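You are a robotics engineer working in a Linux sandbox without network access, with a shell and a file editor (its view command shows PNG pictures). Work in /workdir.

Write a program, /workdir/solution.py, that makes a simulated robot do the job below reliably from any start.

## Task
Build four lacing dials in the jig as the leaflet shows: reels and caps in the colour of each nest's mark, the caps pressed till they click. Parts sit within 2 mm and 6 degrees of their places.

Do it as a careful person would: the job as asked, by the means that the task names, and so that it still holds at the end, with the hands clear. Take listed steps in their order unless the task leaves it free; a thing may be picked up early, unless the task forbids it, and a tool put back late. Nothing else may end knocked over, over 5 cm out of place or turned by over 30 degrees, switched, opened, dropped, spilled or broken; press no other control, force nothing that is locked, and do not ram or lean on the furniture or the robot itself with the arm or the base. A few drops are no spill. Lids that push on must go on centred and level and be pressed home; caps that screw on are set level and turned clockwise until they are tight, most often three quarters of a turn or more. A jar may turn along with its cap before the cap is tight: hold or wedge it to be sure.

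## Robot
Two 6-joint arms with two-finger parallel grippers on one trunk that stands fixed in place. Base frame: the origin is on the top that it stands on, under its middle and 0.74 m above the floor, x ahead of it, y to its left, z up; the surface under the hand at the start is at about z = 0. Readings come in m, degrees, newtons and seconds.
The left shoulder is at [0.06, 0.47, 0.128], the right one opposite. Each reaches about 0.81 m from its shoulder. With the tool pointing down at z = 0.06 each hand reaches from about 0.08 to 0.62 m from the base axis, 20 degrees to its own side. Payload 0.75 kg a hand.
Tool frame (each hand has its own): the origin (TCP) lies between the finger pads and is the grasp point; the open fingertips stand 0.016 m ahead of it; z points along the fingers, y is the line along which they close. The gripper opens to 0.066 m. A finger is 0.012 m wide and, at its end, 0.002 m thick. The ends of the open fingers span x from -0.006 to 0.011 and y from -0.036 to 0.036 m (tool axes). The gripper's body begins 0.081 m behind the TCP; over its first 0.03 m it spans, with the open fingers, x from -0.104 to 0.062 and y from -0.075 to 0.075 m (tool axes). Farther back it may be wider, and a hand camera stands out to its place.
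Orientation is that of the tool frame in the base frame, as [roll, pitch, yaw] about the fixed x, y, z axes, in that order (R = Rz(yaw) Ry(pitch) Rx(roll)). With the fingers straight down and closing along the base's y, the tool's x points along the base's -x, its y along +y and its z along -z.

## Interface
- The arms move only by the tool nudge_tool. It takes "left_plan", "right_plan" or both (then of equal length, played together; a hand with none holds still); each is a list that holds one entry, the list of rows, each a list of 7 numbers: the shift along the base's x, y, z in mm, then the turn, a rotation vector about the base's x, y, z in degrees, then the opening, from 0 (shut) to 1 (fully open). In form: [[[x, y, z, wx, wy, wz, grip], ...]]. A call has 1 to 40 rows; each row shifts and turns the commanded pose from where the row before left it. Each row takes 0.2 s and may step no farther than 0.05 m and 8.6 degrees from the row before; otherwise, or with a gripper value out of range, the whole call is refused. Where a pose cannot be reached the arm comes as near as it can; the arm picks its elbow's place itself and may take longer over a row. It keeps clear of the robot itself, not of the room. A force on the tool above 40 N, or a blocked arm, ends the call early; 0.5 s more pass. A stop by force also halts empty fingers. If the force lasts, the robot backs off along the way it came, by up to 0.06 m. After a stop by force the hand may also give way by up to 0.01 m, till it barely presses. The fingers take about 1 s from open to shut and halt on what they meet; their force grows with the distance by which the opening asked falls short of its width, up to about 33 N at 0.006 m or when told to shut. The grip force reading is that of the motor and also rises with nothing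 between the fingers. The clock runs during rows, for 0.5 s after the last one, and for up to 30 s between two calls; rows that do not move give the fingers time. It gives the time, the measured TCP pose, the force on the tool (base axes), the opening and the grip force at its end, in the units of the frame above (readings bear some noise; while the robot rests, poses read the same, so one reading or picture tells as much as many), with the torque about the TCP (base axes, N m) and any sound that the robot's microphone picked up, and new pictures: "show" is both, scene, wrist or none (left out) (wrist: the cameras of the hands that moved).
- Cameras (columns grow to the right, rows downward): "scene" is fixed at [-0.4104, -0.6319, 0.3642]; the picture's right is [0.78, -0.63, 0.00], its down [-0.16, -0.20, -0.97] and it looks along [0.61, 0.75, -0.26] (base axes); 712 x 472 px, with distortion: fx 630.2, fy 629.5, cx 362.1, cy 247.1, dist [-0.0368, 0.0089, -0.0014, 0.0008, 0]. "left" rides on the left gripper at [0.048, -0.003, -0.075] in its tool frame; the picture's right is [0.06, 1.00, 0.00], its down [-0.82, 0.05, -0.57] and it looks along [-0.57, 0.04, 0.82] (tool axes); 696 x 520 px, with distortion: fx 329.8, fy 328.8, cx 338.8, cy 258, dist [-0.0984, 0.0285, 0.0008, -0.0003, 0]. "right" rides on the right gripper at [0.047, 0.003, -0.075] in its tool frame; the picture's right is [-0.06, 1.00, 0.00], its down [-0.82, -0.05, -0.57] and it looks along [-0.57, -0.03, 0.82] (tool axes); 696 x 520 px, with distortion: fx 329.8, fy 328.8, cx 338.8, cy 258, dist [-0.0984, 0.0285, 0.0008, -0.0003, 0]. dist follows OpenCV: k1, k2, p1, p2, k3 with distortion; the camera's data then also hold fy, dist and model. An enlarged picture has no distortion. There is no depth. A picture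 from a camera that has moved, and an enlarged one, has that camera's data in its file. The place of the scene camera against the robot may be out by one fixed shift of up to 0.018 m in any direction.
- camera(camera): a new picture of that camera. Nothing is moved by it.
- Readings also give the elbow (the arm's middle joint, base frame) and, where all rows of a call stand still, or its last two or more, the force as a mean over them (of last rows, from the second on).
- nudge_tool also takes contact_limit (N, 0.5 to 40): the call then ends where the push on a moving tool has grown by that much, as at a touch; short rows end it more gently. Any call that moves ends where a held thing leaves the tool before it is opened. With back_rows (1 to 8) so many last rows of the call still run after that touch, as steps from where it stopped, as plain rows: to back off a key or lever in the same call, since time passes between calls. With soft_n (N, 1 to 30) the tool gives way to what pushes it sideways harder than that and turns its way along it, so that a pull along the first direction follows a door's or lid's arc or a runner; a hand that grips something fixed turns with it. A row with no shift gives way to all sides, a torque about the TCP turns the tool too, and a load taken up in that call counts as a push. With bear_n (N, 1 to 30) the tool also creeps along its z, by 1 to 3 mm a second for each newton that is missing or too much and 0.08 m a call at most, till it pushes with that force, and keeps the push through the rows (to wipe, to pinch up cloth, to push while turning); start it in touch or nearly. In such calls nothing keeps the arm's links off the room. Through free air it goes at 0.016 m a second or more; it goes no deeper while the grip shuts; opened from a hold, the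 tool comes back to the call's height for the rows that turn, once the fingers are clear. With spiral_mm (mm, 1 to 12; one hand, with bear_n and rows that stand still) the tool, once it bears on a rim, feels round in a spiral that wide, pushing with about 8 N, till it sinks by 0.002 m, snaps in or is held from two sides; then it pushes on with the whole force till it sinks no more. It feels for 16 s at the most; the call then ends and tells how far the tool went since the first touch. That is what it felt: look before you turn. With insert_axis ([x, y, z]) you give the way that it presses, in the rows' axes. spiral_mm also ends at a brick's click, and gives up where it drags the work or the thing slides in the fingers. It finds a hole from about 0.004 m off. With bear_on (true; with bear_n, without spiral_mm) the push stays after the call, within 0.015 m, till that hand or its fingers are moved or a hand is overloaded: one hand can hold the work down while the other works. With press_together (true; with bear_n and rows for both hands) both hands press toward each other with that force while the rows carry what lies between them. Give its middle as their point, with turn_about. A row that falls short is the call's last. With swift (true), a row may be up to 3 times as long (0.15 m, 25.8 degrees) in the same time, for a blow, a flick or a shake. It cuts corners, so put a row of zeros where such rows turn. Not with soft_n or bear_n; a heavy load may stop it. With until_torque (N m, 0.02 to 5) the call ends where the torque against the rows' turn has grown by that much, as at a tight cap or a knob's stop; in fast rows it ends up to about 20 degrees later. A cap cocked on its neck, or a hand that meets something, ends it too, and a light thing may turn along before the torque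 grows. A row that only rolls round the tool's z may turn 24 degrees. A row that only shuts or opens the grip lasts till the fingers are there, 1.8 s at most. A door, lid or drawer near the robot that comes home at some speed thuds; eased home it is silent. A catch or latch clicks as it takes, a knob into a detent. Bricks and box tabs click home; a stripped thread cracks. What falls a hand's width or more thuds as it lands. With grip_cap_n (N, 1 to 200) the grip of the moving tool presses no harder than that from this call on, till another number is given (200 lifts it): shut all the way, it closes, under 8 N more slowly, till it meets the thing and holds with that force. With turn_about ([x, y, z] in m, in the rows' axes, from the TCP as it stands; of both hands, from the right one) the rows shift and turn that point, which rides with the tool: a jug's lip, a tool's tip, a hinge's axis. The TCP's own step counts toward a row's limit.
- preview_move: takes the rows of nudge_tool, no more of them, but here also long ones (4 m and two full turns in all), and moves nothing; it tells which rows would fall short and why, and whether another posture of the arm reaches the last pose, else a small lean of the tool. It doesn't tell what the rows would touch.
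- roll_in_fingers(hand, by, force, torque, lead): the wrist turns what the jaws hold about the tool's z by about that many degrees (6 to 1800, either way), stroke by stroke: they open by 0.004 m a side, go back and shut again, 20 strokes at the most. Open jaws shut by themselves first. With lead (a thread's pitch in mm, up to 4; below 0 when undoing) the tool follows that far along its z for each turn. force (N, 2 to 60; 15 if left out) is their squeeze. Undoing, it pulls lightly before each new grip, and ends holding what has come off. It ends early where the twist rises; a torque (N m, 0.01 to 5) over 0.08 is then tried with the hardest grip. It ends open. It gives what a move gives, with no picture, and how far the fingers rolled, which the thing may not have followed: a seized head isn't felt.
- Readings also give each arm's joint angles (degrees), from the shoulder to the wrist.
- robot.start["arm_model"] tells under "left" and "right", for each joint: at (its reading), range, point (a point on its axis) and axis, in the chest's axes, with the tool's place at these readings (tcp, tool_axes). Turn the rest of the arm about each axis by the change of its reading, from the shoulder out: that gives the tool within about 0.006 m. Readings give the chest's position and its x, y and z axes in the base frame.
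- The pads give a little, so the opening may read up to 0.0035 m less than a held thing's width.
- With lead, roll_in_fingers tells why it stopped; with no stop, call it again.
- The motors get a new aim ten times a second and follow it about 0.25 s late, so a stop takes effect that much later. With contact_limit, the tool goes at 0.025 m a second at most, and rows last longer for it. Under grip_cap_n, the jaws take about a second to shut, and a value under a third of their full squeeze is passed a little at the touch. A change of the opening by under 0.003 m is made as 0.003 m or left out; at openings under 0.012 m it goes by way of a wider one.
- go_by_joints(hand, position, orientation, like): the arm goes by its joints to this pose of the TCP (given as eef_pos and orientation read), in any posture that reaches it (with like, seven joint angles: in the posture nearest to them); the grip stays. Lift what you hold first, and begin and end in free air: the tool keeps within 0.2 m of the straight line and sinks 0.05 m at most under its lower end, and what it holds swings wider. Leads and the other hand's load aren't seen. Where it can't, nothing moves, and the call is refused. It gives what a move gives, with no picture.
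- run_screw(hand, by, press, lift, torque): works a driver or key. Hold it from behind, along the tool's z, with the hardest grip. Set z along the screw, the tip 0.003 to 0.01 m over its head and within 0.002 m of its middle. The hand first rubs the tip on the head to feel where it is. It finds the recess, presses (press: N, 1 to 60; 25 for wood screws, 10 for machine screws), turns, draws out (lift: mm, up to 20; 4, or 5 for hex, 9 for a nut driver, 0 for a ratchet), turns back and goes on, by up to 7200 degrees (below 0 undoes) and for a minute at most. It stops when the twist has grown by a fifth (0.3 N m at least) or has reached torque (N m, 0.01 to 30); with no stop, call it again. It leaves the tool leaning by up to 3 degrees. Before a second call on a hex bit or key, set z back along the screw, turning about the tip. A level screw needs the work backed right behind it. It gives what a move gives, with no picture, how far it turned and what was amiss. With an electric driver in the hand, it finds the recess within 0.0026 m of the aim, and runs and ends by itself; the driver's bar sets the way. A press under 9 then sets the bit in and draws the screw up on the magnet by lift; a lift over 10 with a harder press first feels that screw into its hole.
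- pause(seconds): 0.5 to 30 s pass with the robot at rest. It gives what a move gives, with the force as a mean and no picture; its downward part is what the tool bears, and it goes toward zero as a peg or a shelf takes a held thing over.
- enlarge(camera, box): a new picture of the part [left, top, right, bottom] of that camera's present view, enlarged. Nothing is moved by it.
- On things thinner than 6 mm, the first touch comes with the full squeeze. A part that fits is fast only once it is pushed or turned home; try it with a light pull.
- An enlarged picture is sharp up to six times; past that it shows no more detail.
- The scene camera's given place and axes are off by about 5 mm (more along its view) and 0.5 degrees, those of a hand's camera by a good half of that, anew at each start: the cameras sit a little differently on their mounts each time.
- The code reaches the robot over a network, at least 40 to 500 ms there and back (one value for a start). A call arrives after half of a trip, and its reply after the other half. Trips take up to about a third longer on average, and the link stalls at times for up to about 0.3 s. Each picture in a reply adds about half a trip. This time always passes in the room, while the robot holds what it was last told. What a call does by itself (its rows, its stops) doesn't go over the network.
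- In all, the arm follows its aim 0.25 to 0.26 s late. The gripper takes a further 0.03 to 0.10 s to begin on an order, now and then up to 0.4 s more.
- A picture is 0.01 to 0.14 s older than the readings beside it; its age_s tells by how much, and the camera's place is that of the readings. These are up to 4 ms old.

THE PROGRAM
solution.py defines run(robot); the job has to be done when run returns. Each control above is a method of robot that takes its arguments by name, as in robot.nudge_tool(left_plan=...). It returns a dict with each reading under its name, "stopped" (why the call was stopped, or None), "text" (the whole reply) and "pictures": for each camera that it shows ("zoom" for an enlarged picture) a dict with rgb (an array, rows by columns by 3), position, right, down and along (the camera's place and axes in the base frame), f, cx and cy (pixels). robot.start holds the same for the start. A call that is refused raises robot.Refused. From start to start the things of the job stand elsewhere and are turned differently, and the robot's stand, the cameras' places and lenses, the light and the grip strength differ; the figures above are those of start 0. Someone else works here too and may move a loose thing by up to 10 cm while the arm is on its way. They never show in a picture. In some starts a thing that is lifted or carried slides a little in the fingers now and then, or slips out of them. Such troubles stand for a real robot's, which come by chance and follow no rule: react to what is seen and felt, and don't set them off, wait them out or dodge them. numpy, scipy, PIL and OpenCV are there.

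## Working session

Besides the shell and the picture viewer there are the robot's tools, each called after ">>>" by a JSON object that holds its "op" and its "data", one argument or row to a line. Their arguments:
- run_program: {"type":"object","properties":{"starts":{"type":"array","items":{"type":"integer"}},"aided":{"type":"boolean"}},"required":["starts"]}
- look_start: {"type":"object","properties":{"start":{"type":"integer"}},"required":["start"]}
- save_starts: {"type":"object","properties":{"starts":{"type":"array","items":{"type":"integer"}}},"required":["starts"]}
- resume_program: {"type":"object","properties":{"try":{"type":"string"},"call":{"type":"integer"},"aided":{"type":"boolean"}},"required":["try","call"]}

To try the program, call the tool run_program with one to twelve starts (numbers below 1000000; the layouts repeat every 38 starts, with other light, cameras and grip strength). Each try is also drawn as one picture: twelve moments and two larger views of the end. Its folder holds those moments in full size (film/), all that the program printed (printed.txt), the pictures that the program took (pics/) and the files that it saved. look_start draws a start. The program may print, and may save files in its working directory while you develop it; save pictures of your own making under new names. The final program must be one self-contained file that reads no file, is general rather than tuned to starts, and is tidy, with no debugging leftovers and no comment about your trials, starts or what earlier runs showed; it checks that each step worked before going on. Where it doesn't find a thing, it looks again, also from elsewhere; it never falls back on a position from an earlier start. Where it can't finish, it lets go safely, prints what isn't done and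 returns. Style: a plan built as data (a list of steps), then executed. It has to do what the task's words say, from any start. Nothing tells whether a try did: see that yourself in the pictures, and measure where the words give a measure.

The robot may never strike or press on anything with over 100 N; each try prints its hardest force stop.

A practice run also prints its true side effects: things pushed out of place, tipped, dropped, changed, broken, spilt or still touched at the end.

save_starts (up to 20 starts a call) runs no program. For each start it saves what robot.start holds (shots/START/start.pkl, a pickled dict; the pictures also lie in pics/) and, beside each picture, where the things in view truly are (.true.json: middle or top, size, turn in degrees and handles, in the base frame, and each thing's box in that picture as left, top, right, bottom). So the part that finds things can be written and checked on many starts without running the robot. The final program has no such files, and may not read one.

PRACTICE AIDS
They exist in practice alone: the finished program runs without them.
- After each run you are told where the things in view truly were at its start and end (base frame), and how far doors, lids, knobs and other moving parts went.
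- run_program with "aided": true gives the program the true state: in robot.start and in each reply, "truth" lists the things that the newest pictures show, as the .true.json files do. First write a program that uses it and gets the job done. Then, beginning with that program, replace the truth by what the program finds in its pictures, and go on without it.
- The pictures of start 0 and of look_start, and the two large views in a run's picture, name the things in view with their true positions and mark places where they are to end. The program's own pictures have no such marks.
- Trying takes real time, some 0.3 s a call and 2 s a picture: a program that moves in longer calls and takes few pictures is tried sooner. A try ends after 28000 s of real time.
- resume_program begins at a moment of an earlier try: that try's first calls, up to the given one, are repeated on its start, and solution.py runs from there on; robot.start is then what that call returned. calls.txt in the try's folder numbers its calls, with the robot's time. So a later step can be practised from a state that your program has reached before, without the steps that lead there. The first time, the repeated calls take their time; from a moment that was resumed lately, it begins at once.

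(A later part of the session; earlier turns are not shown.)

```bash
cd /workdir && wc -l src/*.py && cat src/00_head.py src/30_things.py src/40_arm.py
```

```text
    73 src/00_head.py
    99 src/10_view.py
   170 src/20_fit.py
   167 src/30_things.py
   298 src/40_arm.py
   134 src/50_find.py
   143 src/55_hunt.py
   236 src/60_bench.py
    82 src/70_moves.py
   189 src/75_holds.py
   526 src/80_job.py
    67 src/90_plan.py
  2184 total
"""Build four lacing dials in the jig: housing, reel, ratchet ring and cap in each nest.

Lengths are in mm and angles in radians unless a name says otherwise.  The arms' own readings are
a few degrees off, so each arm is calibrated against the jig, and every part is brought to its
place by what the hand's camera sees of both the part and the jig.
"""
import copy
from dataclasses import dataclass, replace
from functools import cache
from itertools import chain, permutations, product

import cv2
import numpy as np
from scipy.optimize import least_squares
from scipy.spatial.transform import Rotation

DEG = np.pi / 180
UP = np.array([0.0, 0.0, 1.0])


# ---------------------------------------------------------------------------- poses

def turn(vector):
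    return cv2.Rodrigues(np.asarray(vector, float))[0]


def turn_vector(matrix):
    return Rotation.from_matrix(matrix).as_rotvec()


def wrap(angle, period=2 * np.pi):
    return (angle + period / 2) % period - period / 2


class Pose:
    """A rigid frame: `a @ b` chains frames, `a(points)` maps points out of the frame."""

    def __init__(self, R=None, t=(0, 0, 0)):
        self.R = np.eye(3) if R is None else np.asarray(R, float)
        self.t = np.array(t, float)

    @classmethod
    def flat(cls, x, y, z=0.0, yaw=0.0):
        return cls(turn(UP * yaw), (x, y, z))

    def __matmul__(self, other):
        return Pose(self.R @ other.R, self(other.t))

    def __call__(self, points):
        return np.asarray(points, float) @ self.R.T + self.t

    def inverse(self):
        return Pose(self.R.T, -self.t @ self.R)

    def nudged(self, step):
        """The frame shifted by step[:3] and turned by step[3:], both in its own axes."""
        return self @ Pose(turn(step[3:]), step[:3])

    def step_to(self, other):
        between = self.inverse() @ other
        return np.r_[between.t, turn_vector(between.R)]

    def shifted(self, shift):
        return Pose(self.R, self.t + shift)

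    @property
    def yaw(self):
        return np.arctan2(self.R[1, 0], self.R[0, 0])

    @property
    def tilt(self):
        return np.arccos(np.clip(self.R[2, 2], -1, 1))


# ---------------------------------------------------------------------------- the things

JIG_TOP = 15.2                          # the jig's frame: on its top, amid the nests, marks at -x
NEST_Y = (99.0, 33.0, -33.0, -99.0)
PLATE = np.array([(-44.2, -145.4, -JIG_TOP), (36.6, 145.4, 0.0)])
MARK_X = (-39.13, -30.68)
TIP = np.array([3.5, 0.0, 16.0])        # midway between the fingertips, in the tool's frame
FULL_OPENING = 66.0


def plate_edges(z):
    (near, _, _), (far, end, _) = PLATE
    return ([segment((x, -135, z), (x, 135, z), (np.sign(x), 0, 0), "grey", 40) for x in (near, far)]
            + [segment((-36, y, z), (28, y, z), (0, np.sign(y), 0), "grey", 14) for y in (end, -end)])


def jig_shape(colours, empty_nests):
    screws = product((-32, 24), (135, -135))
    edges = plate_edges(0) + [rim(4.35, 0, "dark", count=12).moved(Pose.flat(x, y)) for x, y in screws]
    for nest, (y, colour) in enumerate(zip(NEST_Y, colours)):
        for side, x in zip((-1, 1), MARK_X):
            edges.append(segment((x, y - 16, 0), (x, y + 16, 0), (side, 0, 0), colour, 14))
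            end = y + side * 17.72
            edges.append(segment((-37.5, end, 0), (-32.5, end, 0), (0, side, 0), colour, 5))
        if nest in empty_nests:
            edges.append(rim(17.55, 0, "dark", stretch=6.1, count=28).moved(Pose.flat(0, y)))
    return Shape([], inner=joined(edges))


def fingers_shape(opening):
    lines = (((9.35, 0.70, 14), (14.24, 11.22, -10), (1, 0, 0), 20),
             ((8.0, 0.15, 16), (0.5, 0.1, 16), (0, -1, 0), 8),
             ((-0.57, -0.64, 12), (-15.5, 3.52, -30), (0, -1, 0), 20))
    spread = np.array([0, opening / 2, 0])
    return Shape([], inner=joined([
        segment((spread + start) * mirror, (spread + end) * mirror, across * mirror, "dark", count)
        for start, end, across, count in lines for mirror in np.array([(1, 1, 1), (1, -1, 1)])]))


def finger_outlines(opening):
    """Polygons in the tool's frame that cover the fingers as the hand's camera sees them."""
    outline = np.array([(11.5, -1.5, 17), (11.5, 3, 17), (17, 14, -10), (22, 22, -25), (22, 90, -30),
                        (-60, 90, -50), (-40, -1, -50), (-3, -2, 17)]) + (0, opening / 2, 0)
    return [outline, outline * (1, -1, 1)]


@cache
def housing_shape(colour):
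    solids = [(0, 17.05, 0.5, 1.8, 6), (12.03, 14.4, 1.8, 11.4, 0), (0, 2.4, 1.8, 19, 0)]
    outline = [rim(17.05, z, colour, stretch=6) for z in (0.5, 1.8)] + [rim(14.4, 11.4, colour)]
    inner = [rim(12.03, 11.85, colour), rim(1.9, 19.75, "pale", count=12)]
    return Shape(solids, joined(outline), joined(inner))


@cache
def reel_shape(colour):
    solids = [(3, 11.25, 0.45, 6.5, 0), (3, 6.5, 6.5, 15.6, 0)]
    outline = [rim(11.25, 0.45, colour), rim(11.25, 6.5, colour), rim(6.5, 15.6, colour)]
    under = [rim(3, 0, "dark", count=24), rim(11.3, 1.3, colour)]
    return Shape(solids, joined(outline), rim(3, 16.1, "dark", count=24), joined(under))


@cache
def ring_shape(colour):
    solids = [(7.15, 14.4, 2.1, 6.6, 0), (7.15, 13.9, 6.6, 7.3, 0), (7.7, 11.4, 0.4, 2.1, 0)]
    outline = [rim(14.6, 2.1, colour), rim(14.4, 6.6, colour), rim(13.9, 7.6, colour)]
    under = [rim(7.15, 1.0, colour, sign=-1), rim(11.75, 1.1, colour)]
    return Shape(solids, joined(outline), rim(7.15, 7.3, colour, sign=-1), joined(under))


@cache
def cap_shape(colour):
    solids = [(14.8, 17.5, 1.1, 9.3, 0), (0, 16.1, 9.3, 11, 0)]
    outline = [rim(17.68, 1.1, colour), rim(17.5, 9.3, colour), rim(16.1, 11, colour)]
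    under = [rim(14.9, 0, "pale", sign=-1), rim(14.75, 9.2, "pale")]
    return Shape(solids, joined(outline), rim(9.04, 11.05, colour, sign=-1), joined(under))


@cache
def nested_housing_shape(colour):
    edges = [rim(12.03, 11.85, colour), rim(1.9, 19.75, "pale", count=16), rim(17, 1.9, colour, stretch=6)]
    return Shape([(0, 2.4, 2, 19, 0), (12.03, 14.4, 1.8, 11.4, 0)], inner=joined(edges))


@cache
def nested_reel_shape(colour):
    solids = [(12, 14.4, -2, 9.5, 0), (3, 6.5, 6.5, 15.5, 0), (0, 2.4, 0, 17, 0)]
    edges = [rim(11.25, 6.7, colour), rim(6.55, 15.6, "pale"), rim(3, 16.1, colour, sign=-1, count=24)]
    return Shape(solids, inner=joined(edges))


@dataclass(frozen=True)
class Kind:
    name: str
    colours: tuple
    shape: callable
    nested: callable    # what shows of it in its place
    radius: float       # of its footprint
    height: float
    grips: tuple        # (width, height on its axis) where it is gripped; the last one if it has fallen
    entry: float        # height of its foot above the jig's top where it begins to go in
    seat: float         # and in a finished dial

    @property
    def is_disc(self):
        return self.height < self.radius * 0.7


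HOUSING = Kind("housing", ("dark",), housing_shape, nested_housing_shape, 23.0, 20.0,
               ((28.8, 7.7), (28.8, 9.0)), 0.0, -2.1)
REEL = Kind("reel", ("red", "blue"), reel_shape, nested_reel_shape, 11.3, 16.0,
            ((13.0, 11.4), (22.6, 3.4)), 18.0, 0.2)
RING = Kind("ratchet ring", ("pale",), ring_shape, ring_shape, 14.5, 7.5, ((28.5, 4.4),), 16.3, 8.9)
CAP = Kind("cap", ("red", "blue"), cap_shape, cap_shape, 18.0, 11.0, ((35.2, 4.4),), 17.0, 9.9)
KINDS = (HOUSING, REEL, RING, CAP)


@dataclass(eq=False)
class Part:
    kind: Kind
    colour: str
    pose: Pose
    doubt: float = 0.0      # distance of the camera that placed it; more if partly hidden
    fallen: bool = False    # it does not stand upright on the bench
    floor: float = 0.0      # height of the surface round it

    @property
    def shape(self):
        return self.kind.shape(self.colour)

    @property
    def width(self):
        return self.kind.grips[-1 if self.fallen else 0][0]

    @property
    def waist(self):
        """The point of its axis at which it is gripped."""
        return self.pose(UP * self.kind.grips[-1 if self.fallen else 0][1])

    @property
    def middle(self):
        return self.pose(UP * self.kind.height / 2)

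    @property
    def lowest(self):
        return np.vstack(self.hulls())[:, 2].min()

    @property
    def highest(self):
        return np.vstack(self.hulls())[:, 2].max()

    def is_a(self, kind, colour):
        return self.kind is kind and self.colour == colour

    def moved(self, pose):
        return replace(self, pose=pose @ self.pose, floor=0.0)

    def hulls(self, margin=0.0):
        """Point sets whose convex hulls make up the part."""
        return [self.pose(np.vstack([rim(outer + margin, z, "dark", stretch, count=20).points
                                     for z in (low, high)]))
                for _, outer, low, high, stretch in self.shape.solids]


def corners(box):
    return np.array([(x, y, z) for x in box[:, 0] for y in box[:, 1] for z in box[:, 2]])

# ---------------------------------------------------------------------------- the arms

JOINTS = [0, 1, 3, 4, 5, 6]
FRICTION = np.array([0.18, 0.62, 0.46, 0.2, 0.22, 0.2]) * DEG   # how far each joint trails its aim
SAG = np.array([0, 0.002, 0.0015, 0, 0, 0]) * DEG               # and sags, a mm of the wrist's overhang
STIFFNESS = np.array([43, 265, 227, 10, 37, 10]) * 1000.0       # of each joint, N mm a radian
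INWARD_SWING, OUTWARD_SWING = 76.0 * DEG, 60.0 * DEG           # how far the robot lets its base joints go
WRIST = np.array([0.0, 0.0, -200.0])
FINGERS_DOWN = np.diag([-1.0, 1.0, -1.0])


def grip_point(lean):
    """The point between the fingertips that is set on a part's axis; it is lower on a leaning hand."""
    return TIP + (np.clip(lean / (10 * DEG), -3, 3), 0, 0)


def hand_pose(stance):
    """The tool's pose for a stance (x, y, z of the grip point, yaw, lean away from the camera)."""
    axes = turn(UP * stance[3]) @ turn((0, -stance[4], 0)) @ FINGERS_DOWN
    return Pose(axes, stance[:3] - axes @ grip_point(stance[4]))


def squared_up(columns):
    return Rotation.from_matrix(np.column_stack(columns)).as_matrix()


class Arm:
    """One arm: its kinematics, its calibration, and moves that allow for its joints' friction."""

    def __init__(self, robot, name):
        self.robot, self.name, self.side = robot, name, 1 if name == "left" else -1
        model, chest = robot.start["arm_model"][name], np.array(robot.start["chest position"])
        self.reference = np.radians(model["at"])[JOINTS]
        self.limits = np.radians(model["range"])[JOINTS]
        self.pivots = (np.array(model["point"])[JOINTS] + chest) * 1000
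        self.axes = np.array([a / np.linalg.norm(a) for a in np.array(model["axis"])[JOINTS]])
        self.reference_tool = Pose(squared_up(model["tool_axes"]), (model["tcp"] + chest) * 1000)
        self.errors = np.zeros(12)          # six joint offsets, then the camera mount's
        self.grip = 1.0
        self.held = None                    # the part in the fingers, posed in the tool's frame
        self.heard = ""
        self.read(robot.start)
        self.aim = self.aim_for(self.angles)        # the commanded pose, as far as it is known
        picture = robot.start["pictures"][name]
        camera = Pose(squared_up([picture[k] for k in ("right", "down", "along")]),
                      np.array(picture["position"]) * 1000)
        self.given_mount = self.chain(self.angles)[0].inverse() @ camera

    def chain(self, angles):
        """The tool's pose at these joint angles, and its Jacobian."""
        link, pivots, axes = Pose(), [], []
        for pivot, axis, angle in zip(self.pivots, self.axes, angles - self.reference):
            pivots.append(link(pivot))
            axes.append(link.R @ axis)
            spin = turn(axis * angle)
            link = link @ Pose(spin, pivot - spin @ pivot)
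        tool = link @ self.reference_tool
        return tool, np.c_[np.cross(axes, tool.t - pivots), axes].T

    def solve(self, pose, angles):
        """The joint angles near the given ones that reach the pose, or None."""
        for _ in range(25):
            tool, jacobian = self.chain(angles)
            step = np.linalg.lstsq(jacobian, np.r_[pose.t - tool.t, turn_vector(pose.R @ tool.R.T)])[0]
            angles = angles + step / max(1, np.abs(step).max() / 0.4)
            if np.abs(step).max() < 1e-4:
                return angles
        return None

    def bearing(self, point):
        return np.arctan2(point[1] - self.pivots[0, 1], point[0] - self.pivots[0, 0])

    def swing(self, pose):
        """How far the base joint is turned inward with the tool at a pose."""
        return -self.side * self.bearing(pose(WRIST)) - self.errors[0]

    def angles_for(self, stance, elbow=24 * DEG, swing=INWARD_SWING):
        """The joint readings at which the hand truly has this stance, or None if out of reach."""
        pose = hand_pose(stance)
        bearing = self.bearing(pose(WRIST))
        if not -OUTWARD_SWING < self.swing(pose) < swing:
            return None
        seed = np.array([-self.side * bearing, 0.2, 1.6, 0, 1.3, self.side * (stance[3] - bearing)])
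        angles = self.solve(pose, seed)
        if angles is None:
            return None
        angles = angles - self.errors[:6]
        room = np.minimum(angles - self.limits[:, 0], self.limits[:, 1] - angles)
        wrist_bent = angles[4] > 10 * DEG
        return angles if room.min() > 3 * DEG and room[2] > elbow and wrist_bent else None

    def read(self, reply):
        self.reply = reply
        self.heard += str(reply.get("heard") or "")
        axes = Rotation.from_euler("xyz", reply[f"{self.name}_orientation"], degrees=True).as_matrix()
        coarse = np.radians(reply[f"{self.name}_joint angles"])[JOINTS]
        fine = self.solve(Pose(axes, np.array(reply[f"{self.name}_eef_pos"]) * 1000), coarse)
        self.angles = coarse if fine is None else fine
        self.opening = reply[f"{self.name}_grip_width"] * 1000

    def tool_with(self, errors):
        return self.chain(self.angles + errors[:6])[0]

    def mount_with(self, errors):
        return self.given_mount.nudged(errors[6:])

    @property
    def tool(self):
        return self.tool_with(self.errors)

    @property
    def mount(self):
        return self.mount_with(self.errors)

    @property
    def stance(self):
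        tool = self.tool
        rough = self.bearing(tool(WRIST)) + self.side * self.angles[5]
        yaw = rough + wrap(np.arctan2(-tool.R[0, 1], tool.R[1, 1]) - rough)
        lean = np.arctan2(-tool.R[2, 0], -tool.R[2, 2])
        return np.r_[tool(grip_point(lean)), yaw, lean]

    def aim_for(self, angles, lead=0.0):
        """The pose to command so that the soft joints carry the arm at these readings."""
        tool, jacobian = self.chain(angles)
        overhang = jacobian.T @ np.r_[UP, np.cross(tool(WRIST) - tool.t, UP)]
        return self.chain(angles + SAG * overhang + lead)[0]

    def led(self, path):
        """Aims that lead a path of joint readings by what the joints will trail."""
        leads = FRICTION * np.clip(np.diff([self.angles, *path], axis=0) / (0.1 * DEG), -1, 1)
        return [self.aim_for(angles, lead) for angles, lead in zip(path, leads)]

    def rows(self, aims, longest=(45.0, 8.0)):
        """Rows that take the commanded pose through these aims, in steps the robot accepts."""
        rows = []
        for a, b in zip([self.aim, *aims], aims):
            step = np.array([b.t - a.t, turn_vector(b.R @ a.R.T) / DEG])
            count = int(np.max(np.linalg.norm(step, axis=1) / longest)) + 1
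            rows += [[*(step.ravel() / count).tolist(), self.grip]] * count
        return rows

    def may_follow(self, path):
        """Whether the robot, which keeps clear of itself, would go along this path."""
        rows = self.rows(self.led(path[::-1][::len(path) // 36 + 1][::-1]), longest=np.inf)
        return "every row is in reach" in self.robot.preview_move(**{f"{self.name}_plan": [rows]})["text"]

    def send(self, aims, rest=1):
        """Run the aims; False if the robot stopped or fell short on the way."""
        rows = self.rows(aims) + [[0.0] * 6 + [self.grip]] * rest
        for first in range(0, len(rows), 40):
            self.read(self.robot.nudge_tool(**{f"{self.name}_plan": [rows[first:first + 40]]}))
            if self.reply["stopped"] or "out of reach" in self.reply["text"]:
                self.aim = self.aim_for(self.angles)
                return False
        self.aim = aims[-1] if aims else self.aim
        return True

    def follow(self, path, most=8.0):
        """Go along a path of joint readings, and learn from a miss of up to `most` mm at its end."""
        if not self.send(self.led(path)):
            return False
        wanted, got = self.chain(path[-1])[0], self.chain(self.angles)[0]
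        keep('move', arm=self.name, miss=got.t - wanted.t, long=len(path), aim=self.aim)  #D
        spin = np.clip(turn_vector(got.R @ wanted.R.T), -DEG, DEG)
        self.aim = Pose(turn(spin / 2) @ self.aim.R, self.aim.t + np.clip(got.t - wanted.t, -most, most) / 2)
        return True

    def line(self, pose, step):
        """A straight path to a true pose of the tool nearby."""
        tool, angles, path = self.tool, self.angles + self.errors[:6], []
        whole = tool.step_to(pose)
        count = int(max(np.linalg.norm(whole[:3]) / step, np.linalg.norm(whole[3:]) / (5 * DEG))) + 1
        for share in np.linspace(0, 1, count + 1)[1:]:
            angles = self.solve(tool.nudged(whole * share), angles)
            if angles is None:
                raise Setback("a place is out of the arm's reach")
            path.append(angles - self.errors[:6])
        return path

    def move(self, pose, step=8.0):
        if not self.follow(self.line(pose, step), most=2.5):
            raise Setback(f"the {self.name} hand was stopped")

    def push(self, pose, step=4.0):
        """Aim at a pose that something may keep the tool from; the soft joints make the push light."""
        if not self.send(self.led(self.line(pose, step))):
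            raise Setback(f"the {self.name} hand was stopped")

    def bear(self, angles, newtons, point):
        """Press straight down through a point, from the posture with these joint readings."""
        tool, jacobian = self.chain(angles + self.errors[:6])
        force = -UP * newtons
        lead = jacobian.T @ np.r_[force, np.cross(point - tool.t, force)] / STIFFNESS
        step = self.aim.step_to(self.aim_for(angles, lead))
        return self.send([self.aim.nudged(step * share) for share in (0.25, 0.5, 0.75, 1)], rest=2)

    def relax(self):
        """Take the sideways strain off the tool without letting it rise."""
        aim = self.aim_for(self.angles)
        self.send([aim.shifted(UP * min(self.aim.t[2] - aim.t[2], 0))])

    def set_opening(self, opening):
        self.grip = float(np.clip(opening / FULL_OPENING, 0, 1))
        self.send([], rest=2)

    def grips(self, part):
        """Whether the opening is that of a grip on this part; a fallen one may be caught at a slant."""
        excess = self.opening + 1.2 - part.width
        return -6 < excess < 18 if part.fallen else abs(excess) < 2.5

    def view_of(self, picture):
        to_camera = self.mount.inverse()
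        return View(picture, self.tool @ self.mount, [to_camera(o) for o in finger_outlines(self.opening)])

    def look(self):
        reply = self.robot.camera(camera=self.name)
        if f"{self.name}_eef_pos" in reply:
            self.read(reply)
        return self.view_of(reply["pictures"][self.name])

    def look_closely(self, view, point, half_height):
        """An enlarged picture round a point that the view shows."""
        half = half_height * view.focal[0] / view.pose.inverse()(point)[2] * np.array([4 / 3, 1])
        half = np.minimum(half, view.size / 2 - 1)
        middle = np.clip(view.project(point), half, view.size - half)
        box = [int(v) for v in np.r_[middle - half, middle + half]]
        picture = self.robot.enlarge(camera=self.name, box=box)["pictures"]["zoom"]
        return self.view_of(picture)


class Setback(Exception):
    """Something did not go as meant; the step is tried again."""


class Calibration:
    """A running least-squares estimate of the jig's place and of both arms' errors."""

    def __init__(self, arms):
        self.arms = arms
        arm_spread = np.r_[np.array([0.8, 0.7, 0.8, 2, 1.5, 5]) * DEG, [2.2] * 3, [0.3 * DEG] * 3]
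        self.root = np.diag(1 / np.r_[1000, 1000, 3, arm_spread, arm_spread])
        self.state = np.zeros(27)

    @property
    def jig(self):
        return self.jig_in(self.state)

    @staticmethod
    def jig_in(state):
        return Pose.flat(state[0], state[1], JIG_TOP, state[2])

    def errors_in(self, state, arm):
        return state[3:].reshape(2, 12)[self.arms.index(arm)]

    def absorb(self, misses, limit=60):
        """Take in a measurement, given as its misses in standard errors, unless it is far off."""
        result = least_squares(lambda s: np.r_[misses(s), self.root @ (s - self.state)], self.state,
                               method="lm")
        if 2 * result.cost > limit:
            return False
        self.state, self.root = result.x, np.linalg.qr(result.jac, mode="r")
        for arm in self.arms:
            arm.errors = self.errors_in(self.state, arm)
        return True

    @staticmethod
    def whitener(fit, slack):
        """Scales a step of a fitted pose to standard errors, with slack added to the fit's own."""
        spread = np.linalg.inv(fit.weight + 1e-6 * np.eye(6)) + np.diag(np.square(slack))
        return np.linalg.cholesky(np.linalg.inv(spread)).T

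    def expect_jig(self, pose):
        self.state[:3] = *pose.t[:2], pose.yaw

    def saw_jig(self, arm, fit):
        scale = self.whitener(fit, [0.6] * 3 + [0.25 * DEG] * 3)

        def misses(state):
            errors = self.errors_in(state, arm)
            camera = arm.tool_with(errors) @ arm.mount_with(errors)
            return scale @ fit.pose.step_to(camera.inverse() @ self.jig_in(state))

        return self.absorb(misses)

    def saw_fingers(self, arm, fit):
        def misses(state):
            return (arm.mount_with(self.errors_in(state, arm))(fit.pose(TIP)) - TIP) / 0.5

        return self.absorb(misses)

    def saw_on_bench(self, arm, fit):
        def misses(state):
            errors = self.errors_in(state, arm)
            return (arm.tool_with(errors) @ arm.mount_with(errors))(fit.pose.t)[2:] / 1.0

        return self.absorb(misses, limit=25)
```

```bash
cd /workdir && cat src/80_job.py
```

```text
# ---------------------------------------------------------------------------- the job

JIG_SEARCH = ((228, 10, 195, 0), (292, 25, 180, 0), (230, 100, 220, 0), (230, 30, 200, -180),
              (300, 110, 220, 0), (300, 60, 220, -180), (250, 100, 240, -90), (250, 100, 240, 80))
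SURVEY = ((280, 120, 0), (280, 320, 90), (280, 370, 30), (280, 420, -30), (160, 220, -120),
          (200, 170, -180))
HOME = (270, 430, 170)
RELAY_COST = 15.0
FEELERS = ((0, 0), (0, 0), (0.7, 0), (-0.7, 0), (0, 0.7), (0, -0.7))    # shifts for tries at a seat


def tool_for(arm, place):
    """The tool's pose, nearest to its present one, that puts the held part at a place."""
    spin = (place.inverse() @ arm.tool @ arm.held.pose).yaw
    if arm.held.kind is HOUSING:
        spin -= wrap(spin, np.pi)
    return place @ Pose.flat(0, 0, 0, spin) @ arm.held.pose.inverse()


def held_miss(arm, target):
    """How far the held part's foot is from where it would be with the tool at a target."""
    return (arm.tool @ arm.held.pose).t - (target @ arm.held.pose).t


class Job:
    def __init__(self, robot):
        self.robot = robot
        self.arms = [Arm(robot, "left"), Arm(robot, "right")]
        self.bench = Bench(self.arms)
        self.calibration = self.bench.calibration
        self.doubted = []           # nests whose dial has looked cocked

    def go(self, arm, goal, then=()):
        for other in self.arms:
            if other is not arm:
                self.park(other)
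        go(self.bench, arm, goal, then)

    def park(self, arm):
        home = stance_at(HOME[0], HOME[1] * arm.side, HOME[2])
        if np.linalg.norm((arm.stance - home)[:3]) > 30:
            go(self.bench, arm, home)

    # ------------------------------------------------------------------------ looking

    def view_from(self, arm, stance):
        """A picture from a stance, or None if the hand does not get there."""
        arm.grip = 1.0
        try:
            self.go(arm, stance)
        except Setback:
            return None
        return arm.look()

    def views_of(self, place, heights, arms=None):
        """Pictures of a place, each from the next of these heights and from another side."""
        used = []
        for height in heights:
            options = []
            for arm, yaw, back in product(arms or self.arms, YAWS[::2], (10, 60, 130)):
                if all(abs(wrap(yaw - other)) > 50 * DEG for other in used[-2:]):
                    stance = facing(arm, (*(place[:2] - back * turn(UP * yaw)[:2, 0]), height), yaw)
                    cost = (strain(self.bench, arm, stance) + back / 20 + apart(arm.stance, place) / 100
                            + abs(wrap(yaw - self.bench.jig.yaw)))
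                    options += [(cost, arm, stance)] if cost < np.inf else []
            for _, arm, stance in sorted(options, key=lambda option: option[0])[:3]:
                view = self.view_from(arm, stance)
                if view:
                    used.append(stance[3])
                    yield arm, view
                    break

    def calibrate(self, hand):
        """Find the fingers in the hand's picture, then the jig from several sides."""
        arm, bench = self.arms[hand], self.bench
        fingers = fit_fingers(self.robot.start["pictures"][arm.name], arm)
        for yaw in (0, -0.6, 0.6):
            if fingers.share > 0.7 and self.calibration.saw_fingers(arm, fingers):
                break
            self.go(arm, stance_at(250, 320 * arm.side, 150, yaw))
            fingers = fit_fingers(arm.look().picture, arm)
        stances = [stance_at(x, y * arm.side, z, yaw * arm.side * DEG) for x, y, z, yaw in JIG_SEARCH]
        if bench.marks:
            x, y, _ = bench.jig((-40, 0, 0))
            place = (max(x, 200), arm.side * max(y * arm.side, 25), 180)
            stances.insert(0, facing(arm, place, bench.jig.yaw))
        for stance in stances:
            view = self.view_from(arm, stance)
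            marks, fit = view and find_jig(view) or (None, None)
            if fit and not bench.marks:
                self.calibration.expect_jig(view.pose @ fit.pose)
            if fit and self.calibration.saw_jig(arm, fit):
                bench.marks = marks
                break
        else:
            raise Setback("the jig was not found")
        bench.note(arm, arm.view_of(view.picture))
        nest = max((bench.jig((-5, y, 0)) for y in NEST_Y), key=lambda place: place[1] * arm.side)
        for _, view in self.views_of(nest, (80, 130, 110, 190), [arm]):
            fit = bench.fit_jig(arm, view, 10)
            trace('calib', fit and round(fit.share, 2), arm.stance)  #D
            if fit:
                self.calibration.saw_jig(arm, fit)
        log(arm.name, round(fingers.share, 2), arm.errors[:6] / DEG, arm.errors[6:9], bench.jig.t)  #D

    def tour(self, arm, shift=0):
        """Pictures that cover this hand's half of the bench."""
        for x, y, z, yaw in np.insert(SURVEY, 2, 240, axis=1) + shift:
            view = self.view_from(arm, stance_at(x, y * arm.side, z, yaw * arm.side * DEG))
            if view:
                yield arm, view

    def survey(self, hand):
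        for arm, view in self.tour(self.arms[hand]):
            self.bench.note(arm, view)
        trace([(p.colour[0]+p.kind.name[:2],int(p.pose.t[0]),int(p.pose.t[1])) for p in self.bench.loose])  #D
        keep('map',gap=self.bench.leaflet_gap,bare=self.bench.seen_bare,pale=self.bench.seen_pale,taken=self.bench.taken.copy(),spots=self.bench.free_spots(RING,None))  #D

    def search(self, kind, colour):
        """Look for a part where such parts were last seen, then over the whole bench."""
        bench = self.bench
        shift = np.random.uniform((-30, -40, -70, -30), (50, 40, 0, 30))
        last_seen = [part.pose.t for part in bench.missing[::-1] if part.is_a(kind, colour)][:2]
        tours = [self.views_of(place, (170, 200, 170)) for place in last_seen]
        for arm, view in chain(*tours, *(self.tour(arm, shift) for arm in self.arms)):
            bench.note(arm, view)
            if any(part.is_a(kind, colour) for part in bench.loose) or self.hunt(arm, view, kind, colour):
                return
        raise Setback(f"no {colour} {kind.name} is in sight")

    def identify(self, arm, view, guess):
        """How a part truly lies that seems to lie so, by an enlarged picture; or None."""
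        kind, colour, point = guess.kind, guess.colour, guess.middle
        close = arm.look_closely(view, point, kind.radius + 20)
        guesses = self.bench.guesses(arm, close, kind, colour, [point], count=14)
        keep('fallen', kind=kind.name, colour=colour, arm=arm.name, guess=guess.pose, cam=close.pose, mount=arm.mount, opening=arm.opening, point=point, jig=self.bench.jig, green=self.bench.green[arm], known=[(p.kind.name, p.colour, p.pose.R, p.pose.t) for p in self.bench.loose + self.bench.built()])  #D
        if not guesses or guesses[0][0] < 0.45:
            log('identify', kind.name, 'no', guesses and round(guesses[0][0], 2), point, true_near(self.robot, point, guess))  #D
            return None
        floor = JIG_TOP * (self.bench.depth_in_jig(point) > 12)
        part, share = fit_fallen(close, [Part(kind, colour, pose) for _, pose in guesses] + [guess], floor)
        log('identify', kind.name, round(guesses[0][0], 2), round(share, 2), part.middle, round(part.pose.tilt / DEG), round(part.lowest, 1), true_near(self.robot, part.middle, part))  #D
        NOTES[-1][2]['pose'] = ('pose', (close.pose.inverse() @ part.pose).R, (close.pose.inverse() @ part.pose).t)  #D
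        return self.bench.rested(part, close.pose.t) if share > 0.52 else None

    def hunt(self, arm, view, kind, colour):
        """Look all over a view for a part that may lie anyhow; True if it was found."""
        keep('hunt', kind=kind.name, colour=colour, arm=arm.name, cam=view.pose, mount=arm.mount, opening=arm.opening, jig=self.bench.jig, green=self.bench.green[arm], known=[(p.kind.name, p.colour, p.pose.R, p.pose.t) for p in self.bench.loose + self.bench.built()])  #D
        self.bench.note_ground(view, self.bench.masks(arm, view))
        tried = []
        for score, pose in self.bench.guesses(arm, view, kind, colour, self.bench.tiles(view)):
            guess = Part(kind, colour, pose)
            if score > 0.4 and len(tried) < 3 and all(apart(guess.middle, other) > 14 for other in tried):
                tried.append(guess.middle)
                part = self.identify(arm, view, guess)
                if part:
                    self.take_in(arm, part)
                    return True
        return False

    def take_in(self, arm, part):
        """Enter a part that was found after a fall; it may have come to rest in its place."""
        nest = None if part.kind is CAP else self.bench.nest_of(part)
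        if nest is None or not self.confirm(arm, part, nest):
            self.bench.take_in(part)

    def find_dropped(self):
        """Look for the part that fell: round the place where it did, then along the jig."""
        bench, part = self.bench, self.bench.dropped
        places = [(part.middle, (100, 130, 170))] + [(bench.jig((0, y, 0)), (110, 110)) for y in (70, -70)]
        views = (pair for place, heights in places for pair in self.views_of(place, heights))
        if not any(self.hunt(arm, view, part.kind, part.colour) for arm, view in views):
            bench.missing.append(part)
        bench.dropped = None

    def sight_jig(self, arm, view):
        """The jig's pose as this hand sees it from where it stands."""
        fit = self.bench.fit_jig(arm, view, 4) or self.bench.fit_jig(arm, view, 10)
        if fit is None:
            raise Setback("the jig does not show")
        trace('jig', (view.pose @ fit.pose).t - self.bench.jig.t, (view.pose @ fit.pose).tilt / DEG, fit.matched, round(fit.share, 2))  #D
        keep('jig', pose=fit.pose)  #D
        self.calibration.saw_jig(arm, fit)
        return arm.tool @ arm.mount @ fit.pose

    # ------------------------------------------------------------------------ picking

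    def settle(self, arm, target, slack, tries=5, point=TIP):
        """Correct until a point of the tool is within slack (sideways, upward) of its target."""
        for _ in range(tries):
            arm.move(target)
            miss = arm.tool(point) - target(point)
            trace('  settle', miss, turn_vector(arm.tool.R @ target.R.T) / DEG)  #D
            if np.hypot(*miss[:2]) < slack[0] and abs(miss[2]) < slack[1]:
                break
        return miss

    def examine(self, arm, view, part):
        """Find from close by just where a part stands that was seen upright on the bench."""
        bench, kind = self.bench, part.kind
        found = [p for p in bench.note(arm, view) if p.is_a(kind, part.colour) and apart(p.pose.t, part.pose.t) < 14]
        if not found:
            if part in bench.loose:
                bench.lose(part)
            raise Setback(f"the {kind.name} is not where it was")
        part = found[0]
        close = arm.look_closely(view, part.middle, kind.radius + 9)
        fit = fit_shape([close], part.shape, close.pose.inverse() @ part.pose, spread_of(kind, 4, 3, 0.4, 10), 3)
        keep('standing', kind=kind.name, colour=part.colour, arm=arm.name, pose=fit.pose, cam=view.pose, mount=arm.mount, opening=arm.opening)  #D
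        trace('standing', kind.name, part.pose.t, (view.pose @ fit.pose).t, round(fit.share, 2), fit.matched)  #D
        part.pose = close.pose @ fit.pose
        if fit.share < 0.65 or kind.is_disc and not shows_its_top(close, part):
            return self.examine_fallen(arm, view, part)
        self.calibration.saw_on_bench(arm, fit)
        part.pose = arm.tool @ arm.mount @ fit.pose
        return part

    def examine_fallen(self, arm, view, part):
        """Find from close by just how a part lies; it is a setback if that is not as was thought."""
        bench, kind = self.bench, part.kind
        bench.loose.remove(part)
        seen = self.identify(arm, view, part)
        if seen is None:
            bench.dropped = part
            raise Setback(f"the {kind.name} does not show clearly")
        pose = seen.pose
        self.take_in(arm, seen)
        if (seen not in bench.loose or seen.fallen != part.fallen or apart(seen.middle, part.middle) > 14
                or pose.R[:, 2] @ part.pose.R[:, 2] < np.cos(14 * DEG)):
            raise Setback(f"the {kind.name} lies otherwise than it seemed")
        seen.pose = pose
        return seen

    def pick(self, hold, part):
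        """Look at a loose part from just above, then grip it."""
        arm, bench = hold.arm, self.bench
        arm.grip = hold.opening / FULL_OPENING
        bench.failed.append(hold)
        self.go(arm, stance_over(hold, part), [hold.stance])
        bench.failed.pop()
        part = (self.examine_fallen if part.fallen else self.examine)(arm, arm.look(), part)
        hold.stance = stance = stance_round(arm, part, *hold.stance[3:])
        bench.failed.append(hold)
        if bench.clearance(stance, hold.opening, part, part.floor) < 0.8:
            raise Setback(f"something stands too near the {part.kind.name}")
        if not arm.may_follow(arm.line(hand_pose(toward(stance, arm.pivots[0], 1.5)), 8)):
            raise NoWay(f"the {part.kind.name} is too near the robot")
        self.grip(arm, part, stance)
        bench.loose.remove(part)
        bench.failed.pop()

    def grip(self, arm, part, stance):
        """Lower the open fingers round a part that was just seen, and shut them."""
        over, near, target = (hand_pose(raised(arm, stance, z)) for z in (part.highest + 5, stance[2] + 3, 0))
        point = grip_point(stance[4])
        self.settle(arm, over, (2.2, 4), point=point)
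        if self.settle(arm, near, (1.8, 2), 3, point)[2] > 3.0:
            raise Setback(f"the fingers met something at the {part.kind.name}")
        self.settle(arm, target, (1.5, 0.8), 4, point)
        opening = arm.grip * FULL_OPENING
        arm.set_opening(0)
        trace('grip', arm.opening, arm.reply[arm.name + '_grasp_force'], arm.tool(point) - target(point))  #D
        if not arm.grips(part):
            arm.set_opening(opening)
            raise Setback(f"the fingers missed the {part.kind.name}")
        arm.held = part.moved(arm.tool.inverse())
        arm.held.pose.t[1] -= arm.held.waist[1]

    def measure_held(self, arm, view):
        """Find how the part sits in the fingers."""
        held, kind = arm.held, arm.held.kind
        if not arm.grips(held):
            raise Setback(f"the {kind.name} has slipped")
        close = arm.look_closely(view, arm.tool(held.middle), kind.radius + 7)
        fit = fit_held(close, held.moved(arm.mount.inverse()), arm.mount.R[1])
        keep('held', kind=kind.name, colour=held.colour, arm=arm.name, pose=fit.pose, cam=view.pose, mount=arm.mount, opening=arm.opening)  #D
        step = held.pose.step_to(arm.mount @ fit.pose)  #D
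        (log if fit.share < 0.6 or np.abs(step[:3]).max() > 1.8 else trace)('held', kind.name, (arm.mount @ fit.pose).t, step[:3], step[3:] / DEG, round(fit.share, 2), fit.matched)  #D
        if fit.share < 0.5:
            raise Setback(f"the {kind.name} sits askew in the fingers")
        held.pose = arm.mount @ fit.pose

    def let_go(self, arm, spare=8):
        arm.relax()
        part, arm.held = arm.held.moved(arm.tool), None
        arm.set_opening(part.width + spare)
        return part

    def set_down(self, hold):
        """Put the held part on the bench: upright if it nearly is, else as the hold turns it."""
        arm, bench, kind = hold.arm, self.bench, hold.arm.held.kind
        bench.failed.append(hold)
        self.go(arm, raised(arm, hold.stance, hold.stance[2] + 38), hold.margins)
        bench.note(arm, arm.look())
        if any(apart(p.pose.t, hold.stance) < p.kind.radius + kind.radius + 6 for p in bench.loose):
            raise Setback("the free spot is taken")
        if not arm.grips(arm.held):
            raise Setback(f"the {kind.name} has slipped")
        target = hand_pose(hold.stance)
        if (target @ arm.held.pose).tilt < 8 * DEG and not arm.held.fallen:
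            target = tool_for(arm, Pose.flat(*hold.stance[:2], 0, (arm.tool @ arm.held.pose).yaw))
        fingertips = target(hand_points(arm.held.width))[:, 2].min()
        target = target.shifted(UP * -min(arm.held.moved(target).lowest, fingertips + 0.5))
        self.settle(arm, target.shifted(UP * 7), (3, 2), 3)
        for depth in (1.5, 4.0):
            arm.push(target.shifted(UP * -depth))
            if held_miss(arm, target)[2] < 0.5:
                break
        trace('set down', held_miss(arm, target), arm.held.moved(arm.tool).pose.tilt / DEG)  #D
        part = self.let_go(arm, 14 if arm.held.fallen else 8)
        bench.failed.pop()
        if part.fallen or part.pose.tilt > 10 * DEG:
            bench.dropped = part
        else:
            bench.take_in(part)

    # ------------------------------------------------------------------------ placing

    def target_at_seat(self, arm, nest):
        """The tool's pose that seats the held part, by what the camera now shows of part and jig."""
        view = arm.look()
        jig = self.sight_jig(arm, view)
        self.measure_held(arm, view)
        return tool_for(arm, jig @ self.bench.seat(nest, arm.held.kind))

    def try_entry(self, arm, target):
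        """Line the held part up just over its place and lower it lightly; True if it went in."""
        kind = arm.held.kind
        way = kind.entry - kind.seat
        self.settle(arm, target.shifted(UP * (way + 2.4)), (0.7, 1.2), 5, arm.held.pose.t)
        before = held_miss(arm, target)  #D
        for depth in (2.8, 4.0):
            arm.push(target.shifted(UP * (way - depth)))
            trace('  try', kind.name, before - UP * way, held_miss(arm, target) - UP * way)  #D
            if held_miss(arm, target)[2] < way - (1.3 if kind is HOUSING else 2.0):
                return True
        return False

    def lower(self, arm, target):
        """Lower a part that has gone in to its seat; the reel only until the fingers near the housing."""
        rest = 15.5 - arm.held.pose.inverse()(TIP)[2] if arm.held.kind is REEL else -1.0
        for depth in (0, 1.5):
            if held_miss(arm, target)[2] > rest + 1.6:
                arm.push(target.shifted(UP * (rest - depth)))
        trace('  in', arm.held.kind.name, held_miss(arm, target), arm.reply[arm.name + '_ft_force'])  #D
        return held_miss(arm, target)[2] < max(rest, 0) + 2.8

    def press(self, arm):
        """Press the held cap ever harder; True once it has been heard to snap home."""
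        angles, point, light = arm.angles, arm.tool(arm.held.pose.t), arm.aim
        for newtons in (8, 15, 21, 27, 33):
            if has_snapped(arm) or not arm.bear(angles, newtons, point):
                break
            trace('  press', newtons, arm.tool(arm.held.pose.t) - point, arm.reply[arm.name + '_ft_force'], arm.heard)  #D
        arm.send([light.shifted(UP * -1.5)])
        return has_snapped(arm)

    def insert(self, arm, nest):
        """Bring the held part from just over its nest down to its seat."""
        kind, arm.heard = arm.held.kind, ""
        for shift in FEELERS:
            self.tries = getattr(self, 'tries', 0) + 1  #D
            target = self.target_at_seat(arm, nest).shifted((*shift, 0))
            down = self.try_entry(arm, target) and self.lower(arm, target)
            if down and kind is RING:
                between = arm.tool.inverse() @ self.target_at_seat(arm, nest)
                trace('  check', between.t, between.tilt / DEG)  #D
                down = between.tilt < 6 * DEG
            if kind is CAP:
                down = has_snapped(arm) or held_miss(arm, target)[2] < 5 and self.press(arm)
            if down:
                return
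            arm.move(target.shifted(UP * (kind.entry - kind.seat + 9)))
        raise Setback(f"the {kind.name} would not go in")

    def inspect(self, arm, part, seat):
        """Where a part lies that should be at a seat, in the jig's frame; None if it does not show."""
        view = arm.look()
        jig = self.sight_jig(arm, view)
        close = arm.look_closely(view, jig(seat(UP * part.kind.height / 2)), 28)
        to_camera = close.pose.inverse() @ jig
        fit = fit_shape([close], part.kind.nested(part.colour), to_camera @ seat,
                        spread_of(part.kind, 2, 2, 3, 3), 3)
        keep('seated', kind=part.kind.name, colour=part.colour, pose=fit.pose, guess=to_camera @ seat, cam=close.pose, mount=arm.mount, opening=arm.opening)  #D
        step = seat.step_to(to_camera.inverse() @ fit.pose)  #D
        log('seated', part.kind.name[:4], arm.name[0], self.__dict__.pop('tries', 0), step[:3], step[3:] / DEG, round(fit.share, 2), fit.matched, true_near(self.robot, self.bench.jig(seat.t), part))  #D
        return to_camera.inverse() @ fit.pose if fit.share > 0.45 else None

    def confirm(self, arm, part, nest):
        """Whether a part is seen to sit in its place; if so, it counts as part of the dial."""
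        seat, dial = self.bench.seat(nest, part.kind), self.bench.dials[nest]
        dial.append(Part(part.kind, part.colour, seat))
        try:
            pose = self.inspect(arm, dial[-1], seat)
        finally:
            part = dial.pop()
        if not (pose and is_seated(part.kind, pose, seat)):
            return False
        dial.append(replace(part, pose=Pose.flat(*(pose.t + seat.t)[:2] / 2, part.kind.seat)))
        return True

    def place(self, hold, nest):
        """Put the held part in its nest, and see that it sits there; a cap is heard to."""
        arm, bench, kind = hold.arm, self.bench, hold.arm.held.kind
        bench.failed.append(hold)
        self.go(arm, raised(arm, hold.stance, hold.stance[2] + kind.entry - kind.seat + 12), hold.margins)
        self.insert(arm, nest)
        part = self.let_go(arm)
        if kind is CAP:
            bench.dials[nest].append(Part(kind, part.colour, bench.seat(nest, kind)))
        else:
            bench.dropped = part
        for rise in (36, 20):
            arm.move(arm.tool.shifted(UP * rise), step=12)
            if kind is CAP or self.confirm(arm, part, nest):
                bench.dropped = None
                bench.failed.pop()
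                return
        raise Setback(f"the {kind.name} does not sit in its place")

    def check_dial(self, nest):
        """Look at a finished dial from above; one that is cocked on its nest's edge is set in again."""
        bench, cap = self.bench, self.bench.dials[nest][-1]
        holds = [hold_at_nest(bench, arm, cap, nest, lean, YAWS[::2])
                 for arm, lean in product(self.arms, NEST_LEANS)]
        hold = min(filter(None, holds), key=lambda hold: hold.cost + apart(hold.arm.stance, hold.stance) / 50)
        bench.failed.append(hold)
        hold.arm.grip = (cap.width + 12) / FULL_OPENING
        self.go(hold.arm, raised(hold.arm, hold.stance, TRAVEL + 6), hold.margins)
        pose = self.inspect(hold.arm, cap, cap.pose)
        if pose and is_seated(CAP, pose, cap.pose):
            bench.failed.pop()
            return
        if pose and nest in self.doubted:
            self.reseat(hold.arm, nest, Part(CAP, cap.colour, bench.jig @ pose))
        self.doubted.append(nest)
        raise Setback("the dial does not sit in its place")

    def reseat(self, arm, nest, cap):
        """Lift a dial a little by its cap, line it up with its nest and lower it."""
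        self.grip(arm, cap, stance_round(arm, cap, *arm.stance[3:]))
        try:
            arm.move(arm.tool.shifted(UP * 2))
            target = self.target_at_seat(arm, nest)
            self.settle(arm, target.shifted(UP * 3.5), (0.5, 1.2), 5, arm.held.pose.t)
            self.lower(arm, target)
        finally:
            self.let_go(arm)

    def routes_for(self, part, nest):
        """The ways to get a part on toward a nest: (cost, first hold, second hold, ends at the nest)."""
        if part.fallen:
            return [(route_cost(r), *r, False) for r in righting_routes(self.bench, part)]
        routes = [(route_cost(r), *r, True) for r in direct_routes(self.bench, part, nest)]
        if min((route[0] for route in routes), default=np.inf) > RELAY_COST + 10:
            routes += [(route_cost(r) + RELAY_COST, *r, False) for r in relay_routes(self.bench, part, nest)]
        return routes

    def next_move(self, kind, nest):
        """Choose a part for a nest and its route; one that lies on the jig goes first."""
        bench, colour = self.bench, self.bench.colour_for(nest, kind)
        if not any(part.is_a(kind, colour) for part in bench.loose):
            self.search(kind, colour)
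        parts = [part for part in bench.loose if part.is_a(kind, colour)]
        for choice in ([part for part in parts if part.fallen], [part for part in parts if not part.fallen]):
            options = [(cost - bench.jig.inverse()(part.pose.t)[1] / 30, part, *route)
                       for part in choice for cost, *route in self.routes_for(part, nest)]
            if options:
                cost, part, start, end, direct = min(options, key=lambda option: option[0])  #D
                (trace if direct and cost < 15 else log)('==', nest, part.colour, kind.name, start.arm.name, np.int32(start.stance[:3]), np.int32(start.stance[3:] / DEG), 'direct' if direct else 'right' if part.fallen else 'relay', np.int32(end.stance[:3]), np.int32(end.stance[3:] / DEG), round(cost, 1))  #D
                return min(options, key=lambda option: option[0])[1:]
        bench.barred.clear()
        raise Setback(f"no hand gets at a {colour} {kind.name}")

    def fit_part(self, kind, nest):
        """Bring a part to its nest, by way of the bench if one hand cannot do it in one go."""
        for _ in range(40):
            if self.bench.dropped:
                self.find_dropped()
            if len(self.bench.dials[nest]) > KINDS.index(kind):
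                return
            part, start, end, direct = self.next_move(kind, nest)
            try:
                self.pick(start, part)
            except NoWay:
                self.bench.barred.append(self.bench.failed.pop())
                continue
            if direct:
                return self.place(end, nest)
            self.set_down(end)
        raise Setback(f"the {kind.name} did not get within reach of its nest")

    # ------------------------------------------------------------------------ finishing

    def recover(self):
        """After a setback: lift the hands into the open, and stand what is still held on the bench."""
        for arm in self.arms:
            if arm.held and arm.opening < arm.held.width - 6:
                self.bench.dropped, arm.held = arm.held.moved(arm.tool), None
            lifted = raised(arm, arm.stance, TRAVEL)
            for stance in (lifted, toward(lifted, np.array([300, 250 * arm.side]), 25)):
                if arm.stance[2] < 2 * TRAVEL:
                    arm.follow(arm.line(hand_pose(stance), 12))
            if arm.held:
                lean = arm.stance[4]
                hold = hold_at_free_spot(self.bench, arm, arm.held.moved(arm.tool), lean, arm, LEANS[:5])
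                if hold is None:
                    raise Setback("there is no free spot on the bench")
                self.set_down(hold)

    def withdraw(self):
        """Take the hands away; a part that could not be placed is let go just over the bench."""
        for arm in self.arms:
            self.park(arm)
            if arm.held:
                part = arm.held.moved(arm.tool)
                tops = [other.kind.height for other in self.bench.loose if apart(other.pose.t, part.pose.t) < 60]
                arm.push(arm.tool.shifted(UP * (max(tops, default=0) + 1 - part.lowest)), step=12)
                self.let_go(arm)
                self.park(arm)


def has_snapped(arm):
    return "snap" in arm.heard or "click" in arm.heard
```

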